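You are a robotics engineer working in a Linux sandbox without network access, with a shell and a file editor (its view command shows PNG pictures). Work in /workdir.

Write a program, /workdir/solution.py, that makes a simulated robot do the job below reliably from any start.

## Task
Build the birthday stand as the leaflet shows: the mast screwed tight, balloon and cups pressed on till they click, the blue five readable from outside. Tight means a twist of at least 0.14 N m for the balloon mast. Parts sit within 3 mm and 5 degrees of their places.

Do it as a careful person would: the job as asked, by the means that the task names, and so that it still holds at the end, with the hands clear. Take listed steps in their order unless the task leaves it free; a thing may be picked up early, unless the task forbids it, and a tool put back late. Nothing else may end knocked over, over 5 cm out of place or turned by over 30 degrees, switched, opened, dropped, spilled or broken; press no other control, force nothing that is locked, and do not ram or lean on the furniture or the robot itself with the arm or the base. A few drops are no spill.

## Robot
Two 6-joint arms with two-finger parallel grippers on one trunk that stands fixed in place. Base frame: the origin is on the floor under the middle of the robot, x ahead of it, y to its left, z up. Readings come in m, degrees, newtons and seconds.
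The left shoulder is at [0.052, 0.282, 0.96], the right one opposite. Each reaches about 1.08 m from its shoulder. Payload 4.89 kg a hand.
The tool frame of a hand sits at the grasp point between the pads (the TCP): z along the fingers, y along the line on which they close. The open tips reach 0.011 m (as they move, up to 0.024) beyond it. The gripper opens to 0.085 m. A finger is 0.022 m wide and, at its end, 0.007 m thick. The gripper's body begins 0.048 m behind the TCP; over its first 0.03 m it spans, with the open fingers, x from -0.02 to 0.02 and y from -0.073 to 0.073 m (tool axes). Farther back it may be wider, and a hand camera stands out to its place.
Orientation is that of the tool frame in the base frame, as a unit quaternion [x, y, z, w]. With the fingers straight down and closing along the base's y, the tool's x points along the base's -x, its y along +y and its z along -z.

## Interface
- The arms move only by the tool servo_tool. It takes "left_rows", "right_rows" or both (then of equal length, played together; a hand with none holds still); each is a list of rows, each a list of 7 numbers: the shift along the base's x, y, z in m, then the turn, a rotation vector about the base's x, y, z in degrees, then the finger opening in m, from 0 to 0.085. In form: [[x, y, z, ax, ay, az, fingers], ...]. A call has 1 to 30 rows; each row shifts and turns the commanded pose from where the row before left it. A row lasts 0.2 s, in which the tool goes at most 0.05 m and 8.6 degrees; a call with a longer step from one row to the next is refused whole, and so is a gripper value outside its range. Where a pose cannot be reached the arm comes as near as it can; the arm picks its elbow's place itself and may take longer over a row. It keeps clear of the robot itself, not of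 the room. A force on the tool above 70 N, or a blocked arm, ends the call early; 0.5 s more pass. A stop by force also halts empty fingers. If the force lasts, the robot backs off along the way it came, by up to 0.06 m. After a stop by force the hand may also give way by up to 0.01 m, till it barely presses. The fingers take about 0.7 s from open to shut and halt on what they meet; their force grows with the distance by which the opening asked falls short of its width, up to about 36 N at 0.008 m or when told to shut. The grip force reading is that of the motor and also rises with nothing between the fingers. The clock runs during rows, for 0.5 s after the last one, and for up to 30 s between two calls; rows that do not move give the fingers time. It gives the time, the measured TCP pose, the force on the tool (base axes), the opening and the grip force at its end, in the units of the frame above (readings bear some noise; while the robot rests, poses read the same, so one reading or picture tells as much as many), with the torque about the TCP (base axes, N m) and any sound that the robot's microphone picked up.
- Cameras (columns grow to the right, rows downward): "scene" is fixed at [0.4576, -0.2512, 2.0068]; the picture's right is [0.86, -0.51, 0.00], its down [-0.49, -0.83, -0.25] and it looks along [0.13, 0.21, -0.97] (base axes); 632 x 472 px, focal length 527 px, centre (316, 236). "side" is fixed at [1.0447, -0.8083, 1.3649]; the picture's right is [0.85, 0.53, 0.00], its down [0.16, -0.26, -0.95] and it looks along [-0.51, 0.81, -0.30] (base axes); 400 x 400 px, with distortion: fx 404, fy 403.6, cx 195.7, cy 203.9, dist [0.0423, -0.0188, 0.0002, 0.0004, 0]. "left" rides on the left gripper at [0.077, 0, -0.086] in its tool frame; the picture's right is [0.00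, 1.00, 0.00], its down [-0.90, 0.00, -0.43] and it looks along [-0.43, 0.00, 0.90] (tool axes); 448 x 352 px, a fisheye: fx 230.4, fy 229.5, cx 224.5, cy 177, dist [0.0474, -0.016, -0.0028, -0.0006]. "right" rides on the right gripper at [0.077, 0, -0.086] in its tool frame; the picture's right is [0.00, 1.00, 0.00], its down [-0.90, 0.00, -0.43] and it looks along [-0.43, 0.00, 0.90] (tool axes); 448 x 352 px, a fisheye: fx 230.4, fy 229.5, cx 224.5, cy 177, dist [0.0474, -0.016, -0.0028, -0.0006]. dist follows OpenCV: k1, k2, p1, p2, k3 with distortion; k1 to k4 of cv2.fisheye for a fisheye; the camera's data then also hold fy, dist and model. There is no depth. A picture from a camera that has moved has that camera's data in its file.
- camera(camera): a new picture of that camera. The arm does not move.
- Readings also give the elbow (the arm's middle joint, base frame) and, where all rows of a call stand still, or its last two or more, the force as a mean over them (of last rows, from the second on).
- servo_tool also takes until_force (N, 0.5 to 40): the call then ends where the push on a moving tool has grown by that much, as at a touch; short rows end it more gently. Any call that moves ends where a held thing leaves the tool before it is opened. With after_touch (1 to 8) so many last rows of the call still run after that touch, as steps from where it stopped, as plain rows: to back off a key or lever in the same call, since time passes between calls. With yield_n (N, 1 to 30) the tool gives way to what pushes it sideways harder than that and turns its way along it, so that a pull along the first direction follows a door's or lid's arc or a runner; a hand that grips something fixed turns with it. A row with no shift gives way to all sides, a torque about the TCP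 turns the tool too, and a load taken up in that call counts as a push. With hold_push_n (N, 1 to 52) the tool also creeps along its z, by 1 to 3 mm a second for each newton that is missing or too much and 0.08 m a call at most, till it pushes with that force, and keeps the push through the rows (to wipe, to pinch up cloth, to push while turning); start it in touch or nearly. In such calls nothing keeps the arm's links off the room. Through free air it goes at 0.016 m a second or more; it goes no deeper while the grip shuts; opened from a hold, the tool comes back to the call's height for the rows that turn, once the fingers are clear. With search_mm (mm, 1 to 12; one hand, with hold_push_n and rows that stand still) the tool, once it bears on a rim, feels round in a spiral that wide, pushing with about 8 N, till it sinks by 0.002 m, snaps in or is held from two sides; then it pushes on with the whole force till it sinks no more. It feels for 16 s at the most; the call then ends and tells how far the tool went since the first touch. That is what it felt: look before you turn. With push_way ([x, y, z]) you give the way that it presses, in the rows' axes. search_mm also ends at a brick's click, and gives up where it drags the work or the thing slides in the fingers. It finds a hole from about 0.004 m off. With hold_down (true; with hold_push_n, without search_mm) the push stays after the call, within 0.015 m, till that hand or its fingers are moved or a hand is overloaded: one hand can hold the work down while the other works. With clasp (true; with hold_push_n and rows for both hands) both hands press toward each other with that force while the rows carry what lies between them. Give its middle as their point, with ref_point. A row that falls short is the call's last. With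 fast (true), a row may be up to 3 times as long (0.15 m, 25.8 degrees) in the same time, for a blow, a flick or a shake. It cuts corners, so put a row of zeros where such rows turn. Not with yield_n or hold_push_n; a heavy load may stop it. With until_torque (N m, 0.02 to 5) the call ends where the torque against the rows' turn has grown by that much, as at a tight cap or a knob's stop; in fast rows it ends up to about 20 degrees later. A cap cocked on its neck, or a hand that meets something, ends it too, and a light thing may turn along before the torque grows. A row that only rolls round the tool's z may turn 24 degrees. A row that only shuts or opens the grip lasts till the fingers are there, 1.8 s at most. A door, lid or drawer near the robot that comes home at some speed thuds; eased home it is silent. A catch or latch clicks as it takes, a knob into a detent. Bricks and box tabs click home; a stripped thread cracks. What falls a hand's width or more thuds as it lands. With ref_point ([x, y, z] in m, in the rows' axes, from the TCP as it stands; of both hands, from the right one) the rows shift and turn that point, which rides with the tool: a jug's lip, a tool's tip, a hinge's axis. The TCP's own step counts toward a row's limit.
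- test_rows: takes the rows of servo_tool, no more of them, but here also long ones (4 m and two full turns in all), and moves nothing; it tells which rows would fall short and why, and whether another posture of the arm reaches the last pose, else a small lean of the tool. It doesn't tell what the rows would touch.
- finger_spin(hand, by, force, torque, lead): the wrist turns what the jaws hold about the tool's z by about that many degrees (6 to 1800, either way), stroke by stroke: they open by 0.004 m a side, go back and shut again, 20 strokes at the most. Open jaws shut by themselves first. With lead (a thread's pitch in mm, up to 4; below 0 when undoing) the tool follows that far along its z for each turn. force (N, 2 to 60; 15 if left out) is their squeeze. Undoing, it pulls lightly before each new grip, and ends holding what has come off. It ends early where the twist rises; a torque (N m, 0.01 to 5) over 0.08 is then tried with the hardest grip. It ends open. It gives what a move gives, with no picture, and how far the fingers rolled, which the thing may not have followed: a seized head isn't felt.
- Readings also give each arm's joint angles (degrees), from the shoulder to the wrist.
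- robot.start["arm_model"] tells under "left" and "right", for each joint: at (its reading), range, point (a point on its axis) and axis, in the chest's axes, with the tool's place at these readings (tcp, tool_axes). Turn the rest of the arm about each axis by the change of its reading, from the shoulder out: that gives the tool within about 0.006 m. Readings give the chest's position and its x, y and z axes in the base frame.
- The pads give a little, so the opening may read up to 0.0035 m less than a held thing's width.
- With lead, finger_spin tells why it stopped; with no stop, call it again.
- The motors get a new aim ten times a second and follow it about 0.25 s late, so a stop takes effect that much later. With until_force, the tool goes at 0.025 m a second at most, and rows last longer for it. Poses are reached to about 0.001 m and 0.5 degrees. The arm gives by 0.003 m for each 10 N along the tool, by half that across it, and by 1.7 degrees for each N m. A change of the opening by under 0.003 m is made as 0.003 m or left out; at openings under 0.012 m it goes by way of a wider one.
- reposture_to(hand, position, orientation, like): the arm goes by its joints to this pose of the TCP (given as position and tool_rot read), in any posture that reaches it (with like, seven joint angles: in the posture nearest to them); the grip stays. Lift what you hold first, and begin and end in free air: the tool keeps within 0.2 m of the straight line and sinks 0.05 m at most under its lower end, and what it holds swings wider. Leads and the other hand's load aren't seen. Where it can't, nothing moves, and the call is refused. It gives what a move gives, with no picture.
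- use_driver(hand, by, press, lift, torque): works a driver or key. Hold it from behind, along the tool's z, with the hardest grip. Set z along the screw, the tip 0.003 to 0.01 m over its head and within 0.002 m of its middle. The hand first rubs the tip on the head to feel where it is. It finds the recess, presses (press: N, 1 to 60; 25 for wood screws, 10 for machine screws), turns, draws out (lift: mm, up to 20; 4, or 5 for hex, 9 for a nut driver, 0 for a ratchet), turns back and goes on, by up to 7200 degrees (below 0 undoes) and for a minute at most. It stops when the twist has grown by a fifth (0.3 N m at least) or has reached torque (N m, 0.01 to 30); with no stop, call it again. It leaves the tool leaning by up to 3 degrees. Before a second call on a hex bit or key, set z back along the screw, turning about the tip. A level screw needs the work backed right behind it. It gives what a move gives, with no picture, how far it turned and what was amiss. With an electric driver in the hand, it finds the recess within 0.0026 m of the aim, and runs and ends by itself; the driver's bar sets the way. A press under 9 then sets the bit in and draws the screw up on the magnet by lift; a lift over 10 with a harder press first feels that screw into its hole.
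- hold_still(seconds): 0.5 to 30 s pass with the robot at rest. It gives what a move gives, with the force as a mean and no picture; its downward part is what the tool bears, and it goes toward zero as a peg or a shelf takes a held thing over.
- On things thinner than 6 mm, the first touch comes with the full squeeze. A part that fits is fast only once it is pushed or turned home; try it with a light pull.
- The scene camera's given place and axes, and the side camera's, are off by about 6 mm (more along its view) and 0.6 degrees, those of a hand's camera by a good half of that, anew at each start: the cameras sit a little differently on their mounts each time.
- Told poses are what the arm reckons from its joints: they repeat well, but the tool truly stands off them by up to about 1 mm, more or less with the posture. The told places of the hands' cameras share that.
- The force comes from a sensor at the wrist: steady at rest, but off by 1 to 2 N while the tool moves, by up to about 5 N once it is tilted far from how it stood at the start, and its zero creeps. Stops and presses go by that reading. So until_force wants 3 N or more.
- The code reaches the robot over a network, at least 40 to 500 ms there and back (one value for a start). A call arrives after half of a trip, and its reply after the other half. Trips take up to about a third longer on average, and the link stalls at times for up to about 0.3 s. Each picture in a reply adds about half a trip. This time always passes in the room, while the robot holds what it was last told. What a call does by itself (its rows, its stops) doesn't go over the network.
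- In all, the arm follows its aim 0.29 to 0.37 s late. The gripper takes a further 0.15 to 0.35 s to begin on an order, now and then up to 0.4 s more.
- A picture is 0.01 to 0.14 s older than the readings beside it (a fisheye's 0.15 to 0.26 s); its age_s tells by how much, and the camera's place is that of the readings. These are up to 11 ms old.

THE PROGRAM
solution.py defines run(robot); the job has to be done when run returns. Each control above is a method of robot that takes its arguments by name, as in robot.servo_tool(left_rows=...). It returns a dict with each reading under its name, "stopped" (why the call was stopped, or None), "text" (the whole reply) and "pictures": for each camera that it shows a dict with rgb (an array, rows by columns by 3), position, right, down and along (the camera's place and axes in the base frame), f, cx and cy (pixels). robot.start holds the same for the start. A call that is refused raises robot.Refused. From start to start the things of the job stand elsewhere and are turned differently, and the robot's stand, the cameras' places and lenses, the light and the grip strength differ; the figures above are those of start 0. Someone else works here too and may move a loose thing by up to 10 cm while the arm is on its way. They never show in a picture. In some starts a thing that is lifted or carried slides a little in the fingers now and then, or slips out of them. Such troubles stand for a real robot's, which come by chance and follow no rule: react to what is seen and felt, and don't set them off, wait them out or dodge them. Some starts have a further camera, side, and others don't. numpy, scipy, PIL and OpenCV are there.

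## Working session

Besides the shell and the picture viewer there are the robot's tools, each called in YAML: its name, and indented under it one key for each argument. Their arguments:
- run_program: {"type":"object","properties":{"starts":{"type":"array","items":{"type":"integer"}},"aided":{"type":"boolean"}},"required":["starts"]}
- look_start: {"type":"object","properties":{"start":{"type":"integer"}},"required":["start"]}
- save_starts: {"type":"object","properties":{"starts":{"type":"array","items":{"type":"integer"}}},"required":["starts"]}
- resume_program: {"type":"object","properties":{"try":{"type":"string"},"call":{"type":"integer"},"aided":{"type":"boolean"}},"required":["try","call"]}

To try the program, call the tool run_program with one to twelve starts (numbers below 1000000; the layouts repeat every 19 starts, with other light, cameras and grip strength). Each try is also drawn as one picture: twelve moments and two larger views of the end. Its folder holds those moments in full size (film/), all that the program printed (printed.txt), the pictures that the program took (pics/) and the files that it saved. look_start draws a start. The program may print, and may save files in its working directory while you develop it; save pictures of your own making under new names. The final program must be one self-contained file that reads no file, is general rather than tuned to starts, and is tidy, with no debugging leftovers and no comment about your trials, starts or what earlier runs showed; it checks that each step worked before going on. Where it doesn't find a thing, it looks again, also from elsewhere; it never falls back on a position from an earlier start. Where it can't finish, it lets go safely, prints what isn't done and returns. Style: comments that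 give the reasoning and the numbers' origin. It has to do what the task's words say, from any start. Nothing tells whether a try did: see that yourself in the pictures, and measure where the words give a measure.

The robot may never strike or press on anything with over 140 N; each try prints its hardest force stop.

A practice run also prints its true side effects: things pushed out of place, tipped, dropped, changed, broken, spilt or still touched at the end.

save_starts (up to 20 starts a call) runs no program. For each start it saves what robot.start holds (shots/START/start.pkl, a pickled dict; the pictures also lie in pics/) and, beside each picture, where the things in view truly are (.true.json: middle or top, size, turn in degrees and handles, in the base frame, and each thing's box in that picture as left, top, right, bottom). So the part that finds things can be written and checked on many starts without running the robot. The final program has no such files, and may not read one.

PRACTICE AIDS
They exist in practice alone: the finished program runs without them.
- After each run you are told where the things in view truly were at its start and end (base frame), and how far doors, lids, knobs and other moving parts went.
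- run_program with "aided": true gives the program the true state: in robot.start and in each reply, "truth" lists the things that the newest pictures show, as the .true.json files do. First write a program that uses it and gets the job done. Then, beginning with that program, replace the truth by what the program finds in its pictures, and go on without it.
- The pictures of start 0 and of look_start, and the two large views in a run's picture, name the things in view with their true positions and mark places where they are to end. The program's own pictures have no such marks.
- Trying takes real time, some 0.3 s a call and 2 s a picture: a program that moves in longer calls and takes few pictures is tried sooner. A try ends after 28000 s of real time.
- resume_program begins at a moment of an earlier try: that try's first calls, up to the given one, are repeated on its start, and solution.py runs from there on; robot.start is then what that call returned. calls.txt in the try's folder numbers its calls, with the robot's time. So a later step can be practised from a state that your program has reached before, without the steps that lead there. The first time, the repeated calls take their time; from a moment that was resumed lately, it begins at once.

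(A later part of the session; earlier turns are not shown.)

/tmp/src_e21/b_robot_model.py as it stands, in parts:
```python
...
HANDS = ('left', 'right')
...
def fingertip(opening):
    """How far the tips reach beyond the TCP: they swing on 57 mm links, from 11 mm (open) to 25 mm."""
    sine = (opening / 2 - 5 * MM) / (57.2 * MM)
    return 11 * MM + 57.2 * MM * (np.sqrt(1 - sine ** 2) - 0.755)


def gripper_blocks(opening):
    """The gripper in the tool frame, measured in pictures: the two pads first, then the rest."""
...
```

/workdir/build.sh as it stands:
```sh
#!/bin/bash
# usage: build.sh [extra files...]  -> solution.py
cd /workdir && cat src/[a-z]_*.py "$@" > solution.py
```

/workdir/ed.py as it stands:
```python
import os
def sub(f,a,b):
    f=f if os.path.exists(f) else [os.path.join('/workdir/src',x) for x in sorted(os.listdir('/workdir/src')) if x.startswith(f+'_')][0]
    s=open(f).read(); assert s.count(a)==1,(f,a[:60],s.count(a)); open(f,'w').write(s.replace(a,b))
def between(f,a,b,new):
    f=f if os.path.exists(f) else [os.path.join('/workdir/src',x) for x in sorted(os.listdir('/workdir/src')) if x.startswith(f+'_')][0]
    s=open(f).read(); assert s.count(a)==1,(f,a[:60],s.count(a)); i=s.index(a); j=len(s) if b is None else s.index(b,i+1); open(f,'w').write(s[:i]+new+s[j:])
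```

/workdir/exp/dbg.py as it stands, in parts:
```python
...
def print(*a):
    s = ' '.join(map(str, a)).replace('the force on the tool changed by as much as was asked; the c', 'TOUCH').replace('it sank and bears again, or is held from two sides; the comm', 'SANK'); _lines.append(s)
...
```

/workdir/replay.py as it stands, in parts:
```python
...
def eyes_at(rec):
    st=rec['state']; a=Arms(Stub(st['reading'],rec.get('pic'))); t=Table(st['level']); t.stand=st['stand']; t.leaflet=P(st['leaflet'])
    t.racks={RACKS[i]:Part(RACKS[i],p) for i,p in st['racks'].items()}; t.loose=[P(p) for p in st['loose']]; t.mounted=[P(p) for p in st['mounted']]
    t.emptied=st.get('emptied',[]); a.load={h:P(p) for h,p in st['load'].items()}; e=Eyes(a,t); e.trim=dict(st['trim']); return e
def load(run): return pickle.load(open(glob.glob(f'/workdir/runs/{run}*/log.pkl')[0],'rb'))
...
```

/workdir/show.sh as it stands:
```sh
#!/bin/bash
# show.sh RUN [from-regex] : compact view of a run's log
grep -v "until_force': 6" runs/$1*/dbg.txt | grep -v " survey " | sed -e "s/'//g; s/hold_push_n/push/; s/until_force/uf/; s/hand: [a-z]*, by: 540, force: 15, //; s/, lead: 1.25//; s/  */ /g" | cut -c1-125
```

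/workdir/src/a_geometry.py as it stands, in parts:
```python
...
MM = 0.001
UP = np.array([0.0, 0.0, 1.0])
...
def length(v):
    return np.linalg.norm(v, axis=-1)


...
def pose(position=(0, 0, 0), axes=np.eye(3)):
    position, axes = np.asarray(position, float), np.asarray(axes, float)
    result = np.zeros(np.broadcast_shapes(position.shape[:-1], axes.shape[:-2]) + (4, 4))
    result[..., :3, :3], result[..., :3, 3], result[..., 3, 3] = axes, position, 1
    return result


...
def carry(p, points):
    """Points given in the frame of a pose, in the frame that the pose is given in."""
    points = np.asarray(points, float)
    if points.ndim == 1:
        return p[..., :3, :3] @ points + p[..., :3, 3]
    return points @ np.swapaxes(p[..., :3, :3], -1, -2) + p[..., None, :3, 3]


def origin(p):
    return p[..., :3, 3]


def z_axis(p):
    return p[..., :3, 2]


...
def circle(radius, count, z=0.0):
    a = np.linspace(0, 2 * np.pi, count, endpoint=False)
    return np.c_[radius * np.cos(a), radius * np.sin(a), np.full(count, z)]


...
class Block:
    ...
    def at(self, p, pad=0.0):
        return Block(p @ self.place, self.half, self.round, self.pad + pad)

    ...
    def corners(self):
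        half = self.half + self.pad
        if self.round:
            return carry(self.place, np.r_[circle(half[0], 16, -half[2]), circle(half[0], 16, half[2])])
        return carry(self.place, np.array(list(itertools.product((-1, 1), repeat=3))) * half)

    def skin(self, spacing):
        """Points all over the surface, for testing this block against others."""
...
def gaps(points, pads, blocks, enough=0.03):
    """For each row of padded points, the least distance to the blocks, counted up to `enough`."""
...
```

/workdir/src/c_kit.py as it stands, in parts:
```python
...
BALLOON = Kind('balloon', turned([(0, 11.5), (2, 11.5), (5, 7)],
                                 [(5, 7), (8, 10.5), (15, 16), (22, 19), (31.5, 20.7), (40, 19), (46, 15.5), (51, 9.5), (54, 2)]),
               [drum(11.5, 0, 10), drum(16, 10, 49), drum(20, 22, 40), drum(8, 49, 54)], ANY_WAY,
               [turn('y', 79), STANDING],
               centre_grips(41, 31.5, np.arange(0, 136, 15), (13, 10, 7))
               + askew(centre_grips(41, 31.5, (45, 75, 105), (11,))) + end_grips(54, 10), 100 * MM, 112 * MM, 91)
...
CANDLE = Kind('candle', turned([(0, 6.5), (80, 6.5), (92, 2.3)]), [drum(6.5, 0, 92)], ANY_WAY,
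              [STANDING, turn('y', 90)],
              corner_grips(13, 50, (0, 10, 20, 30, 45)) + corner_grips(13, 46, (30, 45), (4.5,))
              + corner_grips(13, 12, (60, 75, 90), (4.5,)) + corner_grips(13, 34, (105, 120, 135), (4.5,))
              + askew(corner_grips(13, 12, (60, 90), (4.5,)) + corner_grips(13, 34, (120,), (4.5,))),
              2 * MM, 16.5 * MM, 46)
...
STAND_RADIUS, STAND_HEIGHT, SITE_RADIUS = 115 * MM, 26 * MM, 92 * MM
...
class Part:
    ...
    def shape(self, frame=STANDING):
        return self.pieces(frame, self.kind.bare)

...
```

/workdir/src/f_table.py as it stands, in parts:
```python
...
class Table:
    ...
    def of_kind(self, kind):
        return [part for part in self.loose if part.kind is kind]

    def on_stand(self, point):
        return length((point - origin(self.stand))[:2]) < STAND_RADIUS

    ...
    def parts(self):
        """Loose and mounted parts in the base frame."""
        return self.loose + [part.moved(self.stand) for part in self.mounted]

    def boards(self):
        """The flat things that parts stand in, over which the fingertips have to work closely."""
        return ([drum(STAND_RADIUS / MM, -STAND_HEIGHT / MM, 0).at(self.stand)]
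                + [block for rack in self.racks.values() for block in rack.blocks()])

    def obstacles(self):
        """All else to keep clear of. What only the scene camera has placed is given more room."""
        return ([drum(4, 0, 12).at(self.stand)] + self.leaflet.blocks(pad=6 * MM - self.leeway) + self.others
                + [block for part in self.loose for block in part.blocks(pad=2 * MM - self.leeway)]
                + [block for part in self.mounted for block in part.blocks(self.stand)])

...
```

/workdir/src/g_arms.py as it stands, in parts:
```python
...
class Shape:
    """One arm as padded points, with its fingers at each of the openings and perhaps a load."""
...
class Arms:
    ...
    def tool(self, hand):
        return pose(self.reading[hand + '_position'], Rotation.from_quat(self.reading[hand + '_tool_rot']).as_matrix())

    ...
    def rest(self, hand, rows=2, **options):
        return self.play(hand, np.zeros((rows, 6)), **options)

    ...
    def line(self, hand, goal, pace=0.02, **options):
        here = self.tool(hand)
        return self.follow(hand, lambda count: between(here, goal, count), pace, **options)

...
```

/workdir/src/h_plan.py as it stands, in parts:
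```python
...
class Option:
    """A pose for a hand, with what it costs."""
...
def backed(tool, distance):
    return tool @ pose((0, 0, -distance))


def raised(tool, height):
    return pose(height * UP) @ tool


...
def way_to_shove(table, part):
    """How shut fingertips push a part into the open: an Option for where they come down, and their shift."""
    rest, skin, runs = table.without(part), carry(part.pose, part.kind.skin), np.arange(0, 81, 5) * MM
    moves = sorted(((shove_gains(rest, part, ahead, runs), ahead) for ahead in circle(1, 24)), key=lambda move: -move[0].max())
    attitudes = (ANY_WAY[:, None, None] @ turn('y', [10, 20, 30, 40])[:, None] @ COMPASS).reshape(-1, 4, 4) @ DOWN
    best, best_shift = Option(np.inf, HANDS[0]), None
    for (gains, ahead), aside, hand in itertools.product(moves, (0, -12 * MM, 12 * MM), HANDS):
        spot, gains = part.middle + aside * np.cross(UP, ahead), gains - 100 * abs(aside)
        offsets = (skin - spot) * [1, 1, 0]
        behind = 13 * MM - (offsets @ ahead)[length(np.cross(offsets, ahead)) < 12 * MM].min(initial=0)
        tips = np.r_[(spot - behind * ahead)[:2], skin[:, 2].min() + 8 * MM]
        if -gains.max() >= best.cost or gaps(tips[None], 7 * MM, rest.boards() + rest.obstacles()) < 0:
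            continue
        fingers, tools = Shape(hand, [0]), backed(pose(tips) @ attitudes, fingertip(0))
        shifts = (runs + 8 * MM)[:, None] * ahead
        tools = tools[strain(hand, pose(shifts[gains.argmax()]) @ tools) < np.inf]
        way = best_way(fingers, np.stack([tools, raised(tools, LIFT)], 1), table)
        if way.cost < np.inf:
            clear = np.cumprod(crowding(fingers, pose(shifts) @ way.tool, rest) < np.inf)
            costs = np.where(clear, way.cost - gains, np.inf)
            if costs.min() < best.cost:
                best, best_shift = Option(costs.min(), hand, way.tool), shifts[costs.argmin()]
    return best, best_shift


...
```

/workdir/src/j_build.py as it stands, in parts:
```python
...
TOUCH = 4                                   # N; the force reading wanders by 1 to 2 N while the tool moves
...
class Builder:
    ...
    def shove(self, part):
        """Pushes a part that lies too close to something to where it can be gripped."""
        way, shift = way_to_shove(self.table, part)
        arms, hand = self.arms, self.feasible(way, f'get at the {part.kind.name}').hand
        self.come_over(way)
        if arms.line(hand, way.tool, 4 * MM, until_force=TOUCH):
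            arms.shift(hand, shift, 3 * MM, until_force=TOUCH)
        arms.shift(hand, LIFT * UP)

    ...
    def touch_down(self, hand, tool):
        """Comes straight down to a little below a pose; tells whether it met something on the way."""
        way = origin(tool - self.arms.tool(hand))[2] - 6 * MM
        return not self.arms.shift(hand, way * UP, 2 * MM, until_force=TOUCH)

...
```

```bash
cd /workdir; ./show.sh 034_start72 | grep -v bearing | cut -c1-110 | head -70
```

```text
 #1 t2014 r {seconds: 0.5} p[ 0.5245 -0.0596 1.1198] F[-0.5, 0.3, -0.1] w0.0 
resumed (031_start72, 1011) 2014.5
 #11 confirm candle 0.60 err [1.7 1.7 0.4] tilt 90.0/90 yaw 126/36.0
 #16 locate 0.62 err [0.9 0.3 0.3] tilt 90.1/90 yaw 127/36.0
 #23 t2086 l {uf: 4} p[ 0.5633 -0.0817 1.0263] F[1.4, -0.1, 1.3] w0.0 
 #24 t2088 l {uf: 4} p[ 0.559 -0.0643 1.0274] F[0.1, 0.5, 3.5] w0.0 TOUCH 
Trying again: the candle had to be pushed into the open.
 #35 confirm candle 0.64 err [0.1 0.7 1.4] tilt 90.0/90 yaw 124/35.0
 #41 locate 0.74 err [0.5 0.3 1.3] tilt 90.2/90 yaw 116/35.0
 #48 t2162 l {uf: 4} p[ 0.5626 -0.0814 1.026 ] F[1.5, -0.5, 1.5] w0.0 
 #49 t2165 l {uf: 4} p[ 0.557 -0.0613 1.0271] F[0.4, 0.0, 2.7] w0.0 TOUCH 
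Trying again: the candle had to be pushed into the open.
 #60 confirm candle 0.63 err [ 0.4 -0.4 1.4] tilt 90.0/90 yaw 124/35.0
 #65 locate 0.70 err [0.8 0.4 1.2] tilt 89.8/90 yaw -53/35.0
 #72 t2237 l {uf: 4} p[ 0.5436 -0.0539 1.0261] F[1.8, -0.6, 1.9] w0.0 
 #73 t2241 l {uf: 4} p[ 0.531 -0.0118 1.0268] F[1.3, -0.1, 1.6] w0.0 TOUCH 
Trying again: the candle had to be pushed into the open.
 #83 confirm candle 0.75 err [0.2 0.5 1.4] tilt 90.0/90 yaw -25/34.0
 #89 locate 0.90 err [0.5 0.2 1.3] tilt 90.1/90 yaw 104/34.0
 #97 t2317 l {uf: 4} p[ 0.5425 -0.0575 1.0266] F[0.8, 0.1, 2.0] w0.0 
 #98 t2321 l {uf: 4} p[ 0.5315 -0.0186 1.0271] F[0.9, 0.1, 1.2] w0.0 TOUCH 
Trying again: the candle had to be pushed into the open.
 #109 confirm candle 0.73 err [0.7 0.6 0.4] tilt 90.0/90 yaw -34/33.0
 #115 locate 0.86 err [0.9 0.3 0.6] tilt 90.1/90 yaw 102/33.0
 #122 t2393 r {uf: 4} p[ 0.5592 -0.0106 1.0261] F[-0.6, 1.6, 0.4] w0.0 
 #123 t2394 r {uf: 4} p[ 0.5561 -0.0126 1.0274] F[-1.1, 2.1, 2.0] w0.0 TOUCH 
Trying again: the candle had to be pushed into the open.
 #135 confirm candle 0.72 err [0.3 0.6 0.4] tilt 90.0/90 yaw 114/33.0
 #140 locate 0.73 err [0.3 0.5 0.8] tilt 89.9/90 yaw -46/33.0
 #146 t2467 r {uf: 4} p[0.5172 0.0336 1.0272] F[0.5, 0.9, 2.6] w0.0 
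 #147 t2469 r {uf: 4} p[0.5241 0.0224 1.0269] F[0.0, 0.5, 2.2] w0.0 TOUCH 
Trying again: the candle had to be pushed into the open.
 #158 confirm candle 0.71 err [0.2 0.6 1.4] tilt 90.0/90 yaw 139/34.0
 #164 locate 0.67 err [0.6 0.4 1.2] tilt 90.0/90 yaw 137/34.0
 #171 t2544 r {uf: 4} p[0.5055 0.0186 1.0256] F[-0.3, 0.9, 1.9] w0.0 
 #172 t2546 r {uf: 4} p[0.516 0.0088 1.0264] F[0.5, 0.9, 1.5] w0.0 TOUCH 
Trying again: the candle had to be pushed into the open.
 #183 confirm candle 0.71 err [ 0.2 -0.2 1.4] tilt 90.0/90 yaw -56/33.0
 #189 locate 0.64 err [ 0.1 -0.1 1.8] tilt 90.0/90 yaw 145/33.0
 #196 t2623 l {uf: 4} p[ 0.5703 -0.0295 1.0234] F[0.9, 0.4, 2.2] w0.0 
 #197 t2625 l {uf: 4} p[ 0.5601 -0.0273 1.0245] F[0.8, 0.4, 1.5] w0.0 TOUCH 
Trying again: the candle had to be pushed into the open.
 #207 confirm candle 0.62 err [-1.6 3.5 1.4] tilt 90.0/90 yaw -55/33.0
 #213 locate 0.70 err [0.8 0.5 0.6] tilt 90.6/90 yaw 33/33.0
Trying again: no clear way to get at the candle.
 #219 confirm candle 0.70 err [0.2 0.6 1.4] tilt 90.0/90 yaw -58/33.0
 #223 locate 0.65 err [0.1 0.6 1.8] tilt 89.9/90 yaw -67/33.0
 #230 t2730 l {uf: 4} p[ 0.5463 -0.0716 1.0286] F[0.9, -0.6, 1.6] w0.0 
 #231 t2734 l {uf: 4} p[ 0.5352 -0.0252 1.0296] F[0.2, 0.9, 3.4] w0.0 TOUCH 
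Trying again: the candle had to be pushed into the open.
 #241 confirm candle 0.70 err [ 1.3 -1.1 1.4] tilt 90.0/90 yaw 124/33.0
 #247 locate 0.66 err [ 0.9 -0.5 1.9] tilt 90.1/90 yaw 154/33.0
 #253 t2802 r {uf: 4} p[ 0.5409 -0.0597 1.0239] F[-0.2, 0.7, 3.0] w0.0 
 #254 t2808 r {uf: 4} p[0.5226 0.0111 1.0245] F[0.7, 0.9, 2.1] w0.0 TOUCH 
Trying again: the candle had to be pushed into the open.
 #265 confirm candle 0.71 err [-2.7 6.7 1.4] tilt 90.0/90 yaw -65/-157.0
 #270 locate 0.67 err [-0.8 6.1 0.8] tilt 90.1/90 yaw -88/-157.0
 #277 t2885 l {uf: 4} p[ 0.5185 -0.0053 1.0277] F[0.5, 0.1, 1.0] w0.0 
 #278 t2887 l {uf: 4} p[ 0.5381 -0.0165 1.029 ] F[0.7, -0.9, 2.6] w0.0 TOUCH 
Trying again: the candle had to be pushed into the open.
Giving up: too many attempts have failed.
Not done: candle, candle.
```

resume_program:
  try: "031_start74"
  call: 1205
  aided: true

```text
start 74: the program ran to its end; ended at 2780 s after 71 calls; force stops 0; side effects: none; picture: runs/035_start74/film.png
truly, at the start (base frame, m): birthday stand middle [0.635, -0.03, 0.989], turned -45.0 degrees; birthday candle middle [0.391, 0.056, 1.021], turned -45.0 degrees; birthday candle middle [0.431, 0.095, 1.021], turned -45.0 degrees; birthday candle middle [0.47, 0.135, 1.021], turned -45.0 degrees; birthday candle middle [0.51, 0.175, 1.021], turned -45.0 degrees; birthday candle middle [0.549, 0.214, 1.021], turned -45.0 degrees; wooden five middle [0.694, -0.179, 1.004], turned 10.0 degrees; wooden heart middle [0.739, -0.247, 1.003], turned -47.0 degrees; wooden star middle [0.775, -0.213, 1.004], turned -47.0 degrees; candle cup middle [0.51, -0.117, 0.985], turned -121.0 degrees; candle cup middle [0.452, -0.063, 0.985], turned -29.0 degrees; candle cup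 middle [0.329, 0.093, 0.985], turned 103.0 degrees; candle cup middle [0.463, 0.219, 0.985], turned -167.0 degrees; candle cup middle [0.719, 0.137, 0.985], turned 103.0 degrees; balloon mast middle [0.872, -0.084, 0.982], turned 23.0 degrees; wooden balloon middle [0.889, -0.181, 0.989], turned 133.0 degrees
truly, at the end (base frame, m): birthday stand middle [0.635, -0.029, 0.989], turned -45.0 degrees; birthday candle middle [0.62, -0.12, 1.044], turned 28.0 degrees; birthday candle middle [0.717, -0.072, 1.044], turned -121.0 degrees; birthday candle middle [0.593, 0.053, 1.044], turned -75.0 degrees; birthday candle middle [0.544, -0.044, 1.044], turned 34.0 degrees; birthday candle middle [0.7, 0.035, 1.044], turned 44.0 degrees; wooden five middle [0.569, -0.094, 1.015], turned -46.0 degrees; wooden heart middle [0.752, -0.111, 0.976], turned 52.0 degrees; wooden star middle [0.726, -0.018, 1.019], turned -81.0 degrees; candle cup middle [0.717, -0.071, 0.997], turned 123.0 degrees; candle cup middle [0.621, -0.12, 0.997], turned -84.0 degrees; candle cup middle [0.7, 0.036, 0.997], turned 107.0 degrees; candle cup middle [0.593, 0.053, 0.998], turned -126.0 degrees; candle cup middle [0.544, -0.044, 0.997], turned -54.0 degrees; balloon mast middle [0.635, -0.029, 1.052], turned -77.0 degrees; wooden balloon middle [0.635, -0.029, 1.123], turned 99.0 degrees
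0 retries; Not done: heart. ; real 87
```

resume_program:
  try: "031_start71"
  call: 470
  aided: true

```text
start 71: the program ran to its end; ended at 1406 s after 164 calls; force stops 0; side effects: none; picture: runs/036_start71/film.png
truly, at the start (base frame, m): birthday stand middle [0.686, 0.035, 0.989], turned 139.0 degrees; birthday candle middle [0.391, 0.056, 1.021], turned -45.0 degrees; birthday candle middle [0.431, 0.095, 1.021], turned -45.0 degrees; birthday candle middle [0.47, 0.135, 1.021], turned -45.0 degrees; birthday candle middle [0.51, 0.175, 1.021], turned -45.0 degrees; birthday candle middle [0.549, 0.214, 1.021], turned -45.0 degrees; wooden five middle [0.752, -0.267, 1.004], turned 156.0 degrees; wooden heart middle [0.7, -0.211, 1.003], turned -41.0 degrees; wooden star middle [0.733, -0.173, 1.004], turned -41.0 degrees; candle cup middle [0.384, 0.142, 0.985], turned 149.0 degrees; candle cup middle [0.535, -0.091, 0.985], turned -143.0 degrees; candle cup middle [0.529, 0.273, 0.985], turned -81.0 degrees; candle cup middle [0.635, -0.152, 0.985], turned -55.0 degrees; candle cup middle [0.44, -0.068, 0.985], turned -47.0 degrees; balloon mast middle [0.842, -0.114, 0.982], turned 9.0 degrees; wooden balloon middle [0.97, -0.079, 0.989], turned -69.0 degrees
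truly, at the end (base frame, m): birthday stand middle [0.686, 0.036, 0.989], turned 139.0 degrees; birthday candle middle [0.391, 0.056, 1.021], turned -45.0 degrees; birthday candle middle [0.431, 0.095, 1.021], turned -45.0 degrees; birthday candle middle [0.47, 0.135, 1.021], turned -45.0 degrees; birthday candle middle [0.51, 0.175, 1.021], turned -45.0 degrees; birthday candle middle [0.549, 0.214, 1.021], turned -45.0 degrees; wooden five middle [0.752, -0.267, 1.004], turned 156.0 degrees; wooden heart middle [0.7, -0.211, 1.003], turned -41.0 degrees; wooden star middle [0.733, -0.173, 1.004], turned -41.0 degrees; candle cup middle [0.776, 0.057, 0.998], turned 113.0 degrees; candle cup middle [0.694, 0.127, 0.998], turned 103.0 degrees; candle cup middle [0.626, -0.034, 0.998], turned 117.0 degrees; candle cup middle [0.601, 0.071, 0.997], turned -41.0 degrees; candle cup middle [0.734, -0.043, 0.997], turned -57.0 degrees; balloon mast middle [0.686, 0.036, 1.052], turned 3.0 degrees; wooden balloon middle [0.686, 0.036, 1.123], turned 118.0 degrees
4 retries; Not done: star, heart, five, candle, candle, candle, candle, candle. ; real 227
```

resume_program:
  try: "031_start74"
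  call: 499
  aided: true

```text
start 74: the program ran to its end; ended at 1236 s after 69 calls; force stops 0; side effects: none; picture: runs/037_start74/film.png
truly, at the start (base frame, m): birthday stand middle [0.635, -0.03, 0.989], turned -45.0 degrees; birthday candle middle [0.391, 0.056, 1.021], turned -45.0 degrees; birthday candle middle [0.431, 0.095, 1.021], turned -45.0 degrees; birthday candle middle [0.47, 0.135, 1.021], turned -45.0 degrees; birthday candle middle [0.51, 0.175, 1.021], turned -45.0 degrees; birthday candle middle [0.549, 0.214, 1.021], turned -45.0 degrees; wooden five middle [0.694, -0.179, 1.004], turned 10.0 degrees; wooden heart middle [0.739, -0.247, 1.003], turned -47.0 degrees; wooden star middle [0.775, -0.213, 1.004], turned -47.0 degrees; candle cup middle [0.51, -0.117, 0.985], turned -121.0 degrees; candle cup middle [0.452, -0.063, 0.985], turned -29.0 degrees; candle cup middle [0.329, 0.093, 0.985], turned 103.0 degrees; candle cup middle [0.463, 0.219, 0.985], turned -167.0 degrees; candle cup middle [0.719, 0.137, 0.985], turned 103.0 degrees; balloon mast middle [0.872, -0.084, 0.982], turned 23.0 degrees; wooden balloon middle [0.889, -0.181, 0.989], turned 133.0 degrees
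truly, at the end (base frame, m): birthday stand middle [0.635, -0.029, 0.989], turned -45.0 degrees; birthday candle middle [0.391, 0.056, 1.021], turned -45.0 degrees; birthday candle middle [0.431, 0.095, 1.021], turned -45.0 degrees; birthday candle middle [0.47, 0.135, 1.021], turned -45.0 degrees; birthday candle middle [0.51, 0.175, 1.021], turned -45.0 degrees; birthday candle middle [0.549, 0.214, 1.021], turned -45.0 degrees; wooden five middle [0.694, -0.179, 1.004], turned 10.0 degrees; wooden heart middle [0.739, -0.247, 1.003], turned -47.0 degrees; wooden star middle [0.726, -0.015, 1.01], turned -81.0 degrees; candle cup middle [0.717, -0.071, 0.998], turned 123.0 degrees; candle cup middle [0.621, -0.12, 0.998], turned -84.0 degrees; candle cup middle [0.7, 0.036, 0.997], turned 107.0 degrees; candle cup middle [0.593, 0.053, 0.998], turned -126.0 degrees; candle cup middle [0.544, -0.044, 0.998], turned -54.0 degrees; balloon mast middle [0.635, -0.029, 1.052], turned -77.0 degrees; wooden balloon middle [0.635, -0.029, 1.123], turned 99.0 degrees
0 retries; Not done: heart, five, candle, candle, candle, candle, candle. ; real 80
```

```bash
cd /workdir; cat > /tmp/t48.py <<'E'
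import sys,time,re; sys.path[:0]=['/workdir']
from replay import *
run=sys.argv[1]; L=load(run); txt=open(glob.glob(f'runs/{run}*/dbg.txt')[0]).read()
rows=[(int(m[0]),np.array(m[1].split(),float)) for m in re.findall(r"#(\d+) t\d+ . \{'until_force': 4\} p\[([^\]]*)\]",txt)]
pan=[]; locs=[i for i,r in enumerate(L) if r['what']=='locate']
for k,i in enumerate(locs[:12]):
    r=L[i]; e=eyes_at(L[i+1]); T=e.table; im=np.full((330,330,3),255,np.uint8); c=origin(T.stand)
    px=lambda p:np.round((np.stack([-(p-c)[...,1],-(p-c)[...,0]],-1))*1300+165).astype(np.int32)
    cv2.circle(im,(165,165),int(STAND_RADIUS*1300),(0,0,0))
    for p in T.parts():
        for piece in p.shape():
            if p.kind is not BALLOON: cv2.fillConvexPoly(im,cv2.convexHull(px(piece)),(0,0,220) if p in T.loose else (150,150,150))
    nxt=next((q for q in L[i+1:] if q['what']=='mount'),None)
    mine=[p for n,p in rows if r['n']<n<=(nxt['n'] if nxt else 1e9)]
    if len(mine)==2 and nxt:
        a=eyes_at(nxt).arms; h=min(HANDS,key=lambda h:length((origin(a.tool(h))-mine[1])[:2])); tool=a.tool(h)
        for p,col in zip(mine,((0,160,0),(255,0,0))):
            t=tool.copy(); t[:3,3]=p
            for b in gripper_blocks(0)[:2]:
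                q=b.at(t).skin(3*MM); q=q[q[:,2]<c[2]+0.016]; cv2.polylines(im,[cv2.convexHull(px(q))],True,col)
    cv2.putText(im,str(r['n']),(5,20),0,0.6,(0,0,0)); pan.append(im)
while len(pan)%4: pan.append(pan[0]*0)
cv2.imwrite('v/a.png',np.vstack([np.hstack(pan[i:i+4]) for i in range(0,len(pan),4)]))
E
python3 /tmp/t48.py 034_start72
```

```text
Traceback (most recent call last):
  File "/tmp/t48.py", line 7, in <module>
    r=L[i]; e=eyes_at(L[i+1]); T=e.table; im=np.full((330,330,3),255,np.uint8); c=origin(T.stand)
                      ~^^^^^
IndexError: list index out of range
```

View /workdir/v/a.png

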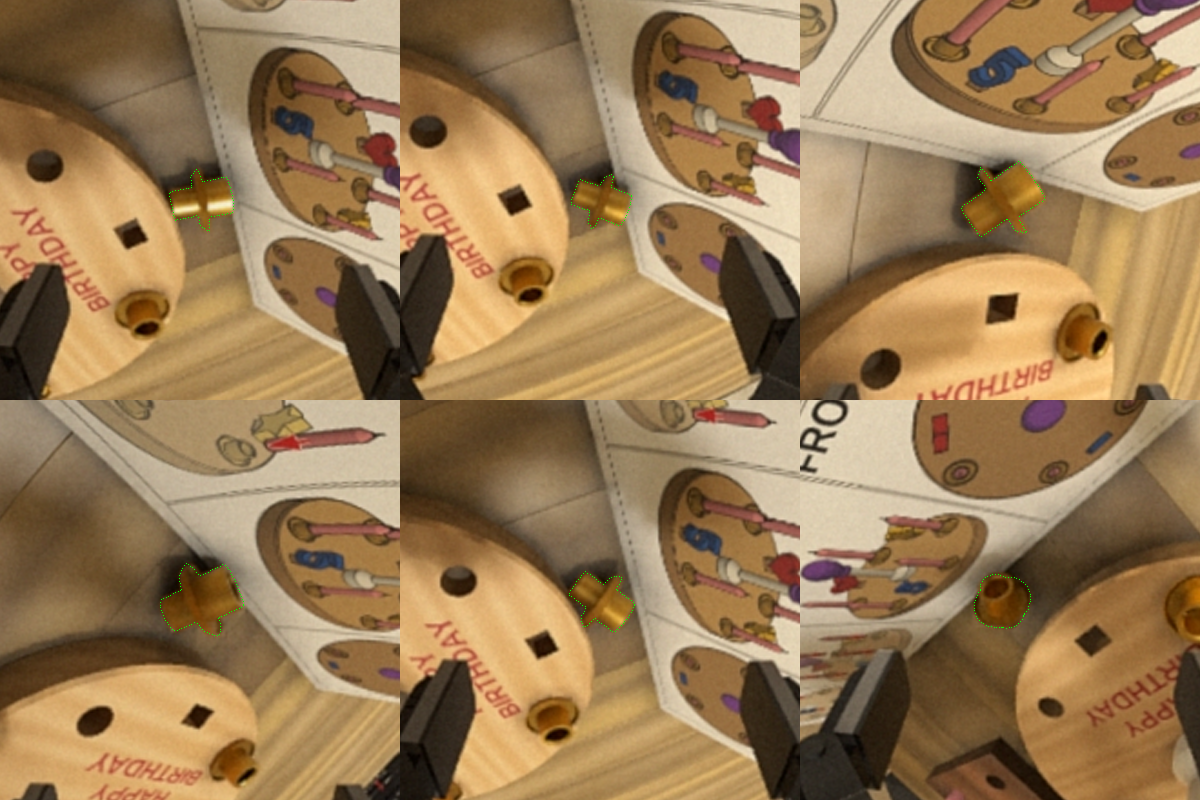

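```bash
cd /workdir && sed -i 's/locs\[:12\]/locs[:-1][:12]/' /tmp/t48.py && python3 /tmp/t48.py 034_start72 && echo ok
```

```text
ok
```

View /workdir/v/a.png

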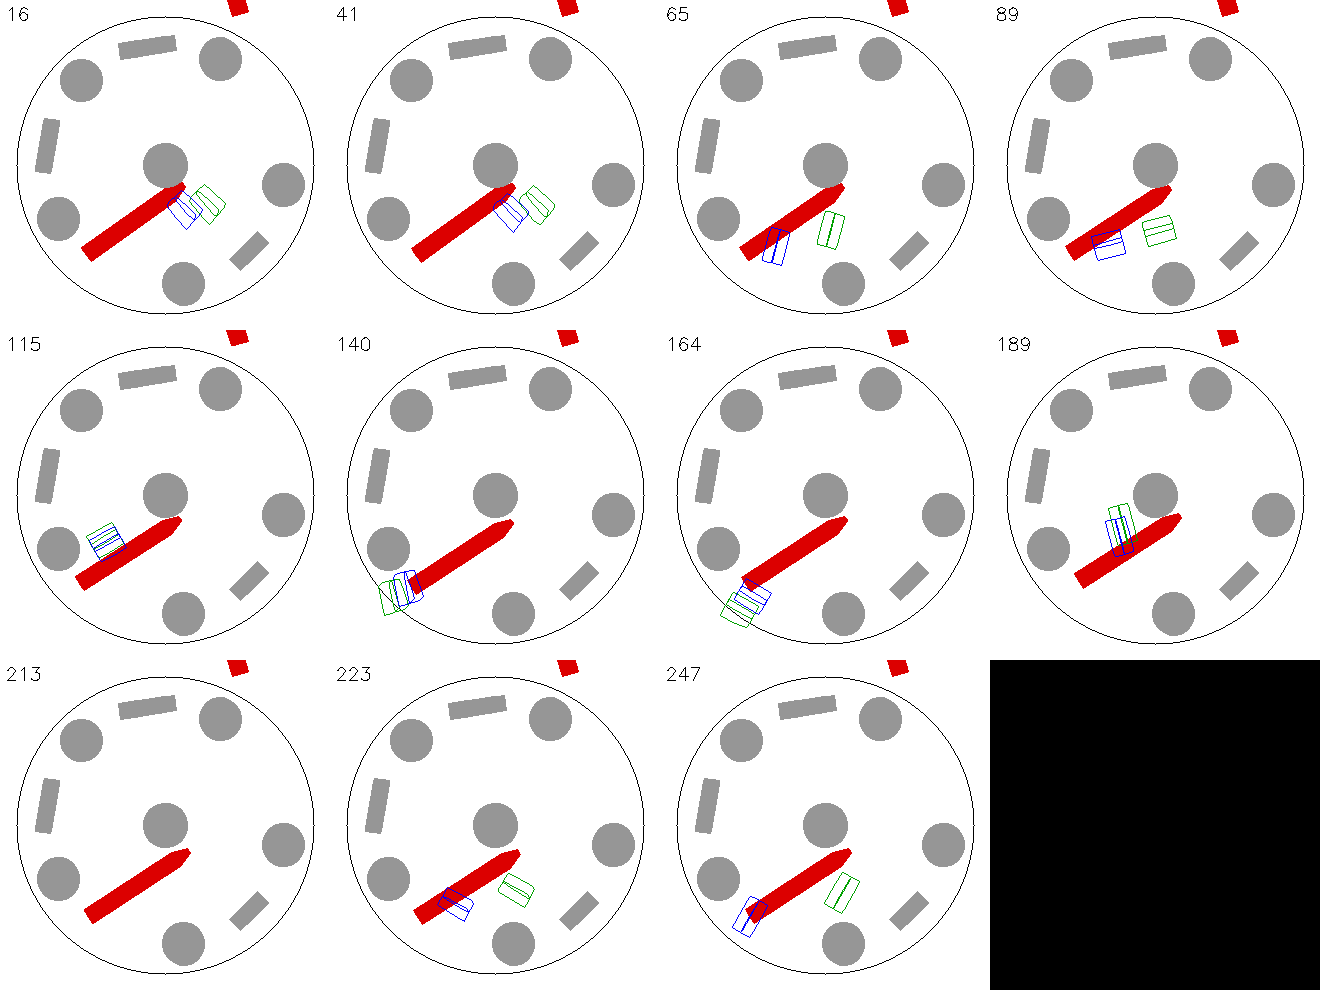

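```bash
cd /workdir && python3 - <<'E'
from ed import *
between('h',"        behind = 13 * MM - (offsets @ ahead)","        shifts = (runs + 8 * MM)",'''        first, square = (-(offsets @ ahead)[length(np.cross(offsets, ahead)) < half].min(initial=0) for half in (12 * MM, 5 * MM))
        tips = np.r_[(spot - (first + 13 * MM) * ahead)[:2], skin[:, 2].min() + 8 * MM]
        if (-gains.max() >= best.cost or first > square + 10 * MM       # then the push would only glance off
                or gaps(tips[None], 7 * MM, rest.boards() + rest.obstacles()) < 0):
            continue
        fingers, tools = Shape(hand, [0]), backed(pose(tips) @ attitudes, fingertip(0))
        tools = raised(tools, skin[:, 2].min() + 3 * MM - carry(tools, pads)[..., 2].min(1, keepdims=True))
''')
sub('h',"    best, best_shift = Option(np.inf, HANDS[0]), None\n    for (gains","    pads = np.concatenate([block.corners() for block in gripper_blocks(0)[:2]])\n    best, best_shift = Option(np.inf, HANDS[0]), None\n    for (gains")
sub('j',"""        if arms.line(hand, way.tool, 4 * MM, until_force=TOUCH):
            arms.shift(hand, shift, 3 * MM, until_force=TOUCH)
""","""        self.touch_down(hand, way.tool)     # the tips have to skim the ground, or they wedge on top of a thin part
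        if origin(arms.tool(hand) - way.tool)[2] < 2 * MM:
            arms.shift(hand, 2 * MM * UP)
            arms.shift(hand, shift, 3 * MM, until_force=TOUCH)
""")
E
./build.sh exp/dbg.py exp/resume.py && python3 -c "import solution" && cat > /tmp/t49.py <<'E'
import sys,time; sys.path[:0]=['/workdir']
from replay import *
L=load('034_start72')
for i in [i for i,r in enumerate(L) if r['what']=='locate'][:4:3]:
    e=eyes_at(L[i+1]); T=e.table; part=[p for p in T.of_kind(CANDLE) if T.on_stand(p.middle)][0]; T.leeway=3*MM; t=time.time()
    way,shift=way_to_shove(T,part); tips=carry(way.tool,(0,0,fingertip(0)))
    print(np.round(part.middle,3),np.round(z_axis(part.pose),2),way.hand,round(way.cost,1),'tips',np.round((tips-part.middle)*1000),'shift',np.round(shift*1000),'z',np.round(z_axis(way.tool),2),time.time()-t)
E
python3 /tmp/t49.py
```

```text
[ 0.56  -0.029  1.003] [ 0.58 -0.81 -0.  ] left -11.2 tips [25.  6.  5.] shift [-85.  23.   0.] z [ 0.64 -0.   -0.77] 52.421422719955444
[ 0.559 -0.025  1.003] [ 0.55 -0.84 -0.  ] right -10.8 tips [25. -1.  5.] shift [-72.  42.   0.] z [ 0.64 -0.   -0.77] 73.56222987174988
```

resume_program:
  try: "031_start72"
  call: 1011
  aided: true

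```text
start 72: the program ran to its end; ended at 2656 s after 291 calls; force stops 0; side effects: none; picture: runs/038_start72/film.png
truly, at the start (base frame, m): birthday stand middle [0.601, -0.051, 0.989], turned -46.0 degrees; birthday candle middle [0.341, 0.014, 1.021], turned -46.0 degrees; birthday candle middle [0.381, 0.053, 1.021], turned -46.0 degrees; birthday candle middle [0.422, 0.092, 1.021], turned -46.0 degrees; birthday candle middle [0.462, 0.131, 1.021], turned -46.0 degrees; birthday candle middle [0.502, 0.17, 1.021], turned -46.0 degrees; wooden five middle [0.679, -0.182, 1.004], turned -139.0 degrees; wooden heart middle [0.692, -0.249, 1.003], turned -45.0 degrees; wooden star middle [0.727, -0.214, 1.004], turned -45.0 degrees; candle cup middle [0.487, -0.174, 0.985], turned -36.0 degrees; candle cup middle [0.397, 0.155, 0.985], turned -59.0 degrees; candle cup middle [0.334, 0.096, 0.985], turned 107.0 degrees; candle cup middle [0.717, 0.045, 0.985], turned 58.0 degrees; candle cup middle [0.618, 0.164, 0.985], turned 86.0 degrees; balloon mast middle [0.797, -0.038, 0.982], turned 19.0 degrees; wooden balloon middle [0.856, -0.294, 0.989], turned -141.0 degrees
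truly, at the end (base frame, m): birthday stand middle [0.602, -0.052, 0.989], turned -45.0 degrees; birthday candle middle [0.56, 0.031, 1.044], turned -140.0 degrees; birthday candle middle [0.667, 0.013, 1.044], turned 37.0 degrees; birthday candle middle [0.511, -0.066, 1.044], turned 50.0 degrees; birthday candle middle [0.683, -0.094, 1.044], turned 67.0 degrees; birthday candle middle [0.587, -0.143, 1.044], turned -111.0 degrees; wooden five middle [0.536, -0.116, 1.015], turned -45.0 degrees; wooden heart middle [0.617, 0.039, 1.009], turned -9.0 degrees; wooden star middle [0.693, -0.039, 1.01], turned -82.0 degrees; candle cup middle [0.561, 0.03, 0.997], turned 35.0 degrees; candle cup middle [0.587, -0.143, 0.998], turned -86.0 degrees; candle cup middle [0.667, 0.013, 0.998], turned 84.0 degrees; candle cup middle [0.683, -0.094, 0.998], turned -15.0 degrees; candle cup middle [0.511, -0.066, 0.998], turned -82.0 degrees; balloon mast middle [0.602, -0.052, 1.052], turned -155.0 degrees; wooden balloon middle [0.602, -0.052, 1.123], turned -80.0 degrees
6 retries; The birthday stand is built. ; real 556
```

```bash
cd /workdir; ./show.sh 038_start72 | grep -v bearing | cut -c1-100 | head -50; cp -r src /tmp/src_e22; ./build.sh exp/dbg.py && python3 -c "import solution"
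```

```text
 #1 t2014 r {seconds: 0.5} p[ 0.5245 -0.0596 1.1198] F[-0.5, 0.3, -0.1] w0.0 
resumed (031_start72, 1011) 2014.5
 #11 confirm candle 0.61 err [1.2 2.6 0.4] tilt 90.0/90 yaw 127/36.0
 #16 locate 0.65 err [0.5 1. 0.2] tilt 90.0/90 yaw 121/36.0
 #23 t2087 l {uf: 4} p[ 0.5683 -0.0227 1.0217] F[1.3, 0.0, 1.8] w0.0 
 #25 t2090 l {uf: 4} p[ 0.5568 -0.0195 1.0233] F[0.9, 0.0, 1.6] w0.0 TOUCH 
Trying again: the candle had to be pushed into the open.
 #36 confirm candle 0.73 err [0.8 0.6 1.4] tilt 90.0/90 yaw 126/36.0
 #42 locate 0.80 err [1.3 0.6 1. ] tilt 90.1/90 yaw 124/36.0
 #49 t2170 l {uf: 4} p[ 0.5655 -0.0236 1.0216] F[1.8, 0.4, 3.6] w0.0 
 #51 t2173 l {uf: 4} p[ 0.5527 -0.0194 1.0233] F[1.0, 0.2, 2.0] w0.0 TOUCH 
Trying again: the candle had to be pushed into the open.
 #60 confirm candle 0.62 err [-2. 3.2 1.4] tilt 90.0/90 yaw 126/35.0
 #65 locate 0.74 err [1.5 0.3 0.3] tilt 90.9/90 yaw 35/35.0
Trying again: no clear way to get at the candle.
 #71 confirm candle 0.62 err [-2.1 3.7 1.4] tilt 90.0/90 yaw -56/35.0
 #77 locate 0.79 err [-0. 0. 1.9] tilt 90.0/90 yaw 36/35.0
 #83 locate 0.70 err [0.1 0. 1.8] tilt 90.1/90 yaw 31/35.0
 #88 t2249 r {} p[ 0.5277 -0.0076 1.0449] F[0.5, 0.5, 0.4] w0.0 the held thing left the tool; the co
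Trying again: lifting the candle was stopped: stopped in row 3 (right hand): the held thing left the
 #99 confirm candle 0.72 err [-0.3 0.1 0.4] tilt 90.0/90 yaw -44/47.0
 #105 locate 0.68 err [ 0.7 -0.1 -0.1] tilt 90.1/90 yaw 165/47.0
 #111 locate 0.61 err [ 0.9 -0.5 0. ] tilt 90.2/90 yaw 151/47.0
 #116 t2302 l {} p[ 0.5233 -0.0115 1.0471] F[1.3, -0.3, 1.5] w0.0 the held thing left the tool; the 
Trying again: lifting the candle was stopped: stopped in row 4 (left hand): the held thing left the 
 #127 confirm candle 0.61 err [ 0.4 -0. 1.4] tilt 90.0/90 yaw 143/-128.0
 #133 locate 0.70 err [0.7 0. 1.3] tilt 90.2/90 yaw 144/-128.0
 #140 locate 0.74 err [ 0.7 -0. 1.3] tilt 90.3/90 yaw 146/-128.0
 #153 in left moved [0.4 0.2 0.2] 0.4 err [0.6 0. 1.5] tilt 74.6/75 yaw -119/-127.0
 #169 in right moved [ 0.5 -1.2 0.2] 0.6 err [0.3 1.5 1.6] tilt 0.5/1 yaw 69/52.0
 #169 aimed tilt 10 stand [0.1 0.6] -0.8
 #172 t2400 r {uf: 4} p[ 0.5094 -0.07 1.0898] F[-1.2, 0.9, 0.9] w0.0127 TOUCH 
 #173 t2402 r {push: 8} p[ 0.5089 -0.07 1.0849] F[-1.1, 1.1, 1.3] w0.0127 
 #174 t2403 r {push: 8} p[ 0.5091 -0.0699 1.0771] F[-0.9, 0.9, 1.1] w0.0127 
 #181 seen_home True err [0.1 1.4 0.9] tilt 0.0/0 yaw -82/50.0 stand [0.1 0.7] -0.7
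MOUNTED candle felt True
 #193 confirm candle 0.76 err [-0.2 0.9 0.4] tilt 90.0/90 yaw 18/106.0
 #200 locate 0.88 err [0.8 0.5 1. ] tilt 89.7/90 yaw 15/106.0
 #207 locate 0.89 err [0.4 0.4 0.9] tilt 89.7/90 yaw 15/106.0
 #213 t2493 r {} p[ 0.7548 -0.1191 1.0842] F[-0.2, 0.7, 1.4] w0.0 the held thing left the tool; the 
Trying again: the right arm was stopped on its way: stopped in row 3 (right hand): the held thing le
 #224 confirm candle 0.65 err [-4.8 -0.4 0.4] tilt 90.0/90 yaw -161/113.0
 #230 locate 0.82 err [ 0.6 2. -0.4] tilt 91.0/90 yaw 111/113.0
 #237 locate 0.79 err [1. 1.1 0.6] tilt 90.3/90 yaw 113/113.0
 #251 in right moved [ 0.9 0.2 -0.2] 0.5 err [-0.2 0.9 1.7] tilt 55.4/56 yaw 31/-163.0
 #270 in left moved [ 0.7 0.7 -1.4] 0.3 err [-0.9 -0.1 2.3] tilt 0.4/0 yaw 110/-96.0
 #273 aimed tilt 0 stand [-0.6 0.4] -0.6
 #276 t2627 l {uf: 4} p[ 0.5867 -0.1435 1.0764] F[0.7, -0.2, 1.0] w0.0127 TOUCH 
 #284 seen_home True err [-0.5 0.4 0.9] tilt 0.0/0 yaw -10/-111.0 stand [-0.3 0.2] -0.5
MOUNTED candle felt True
```

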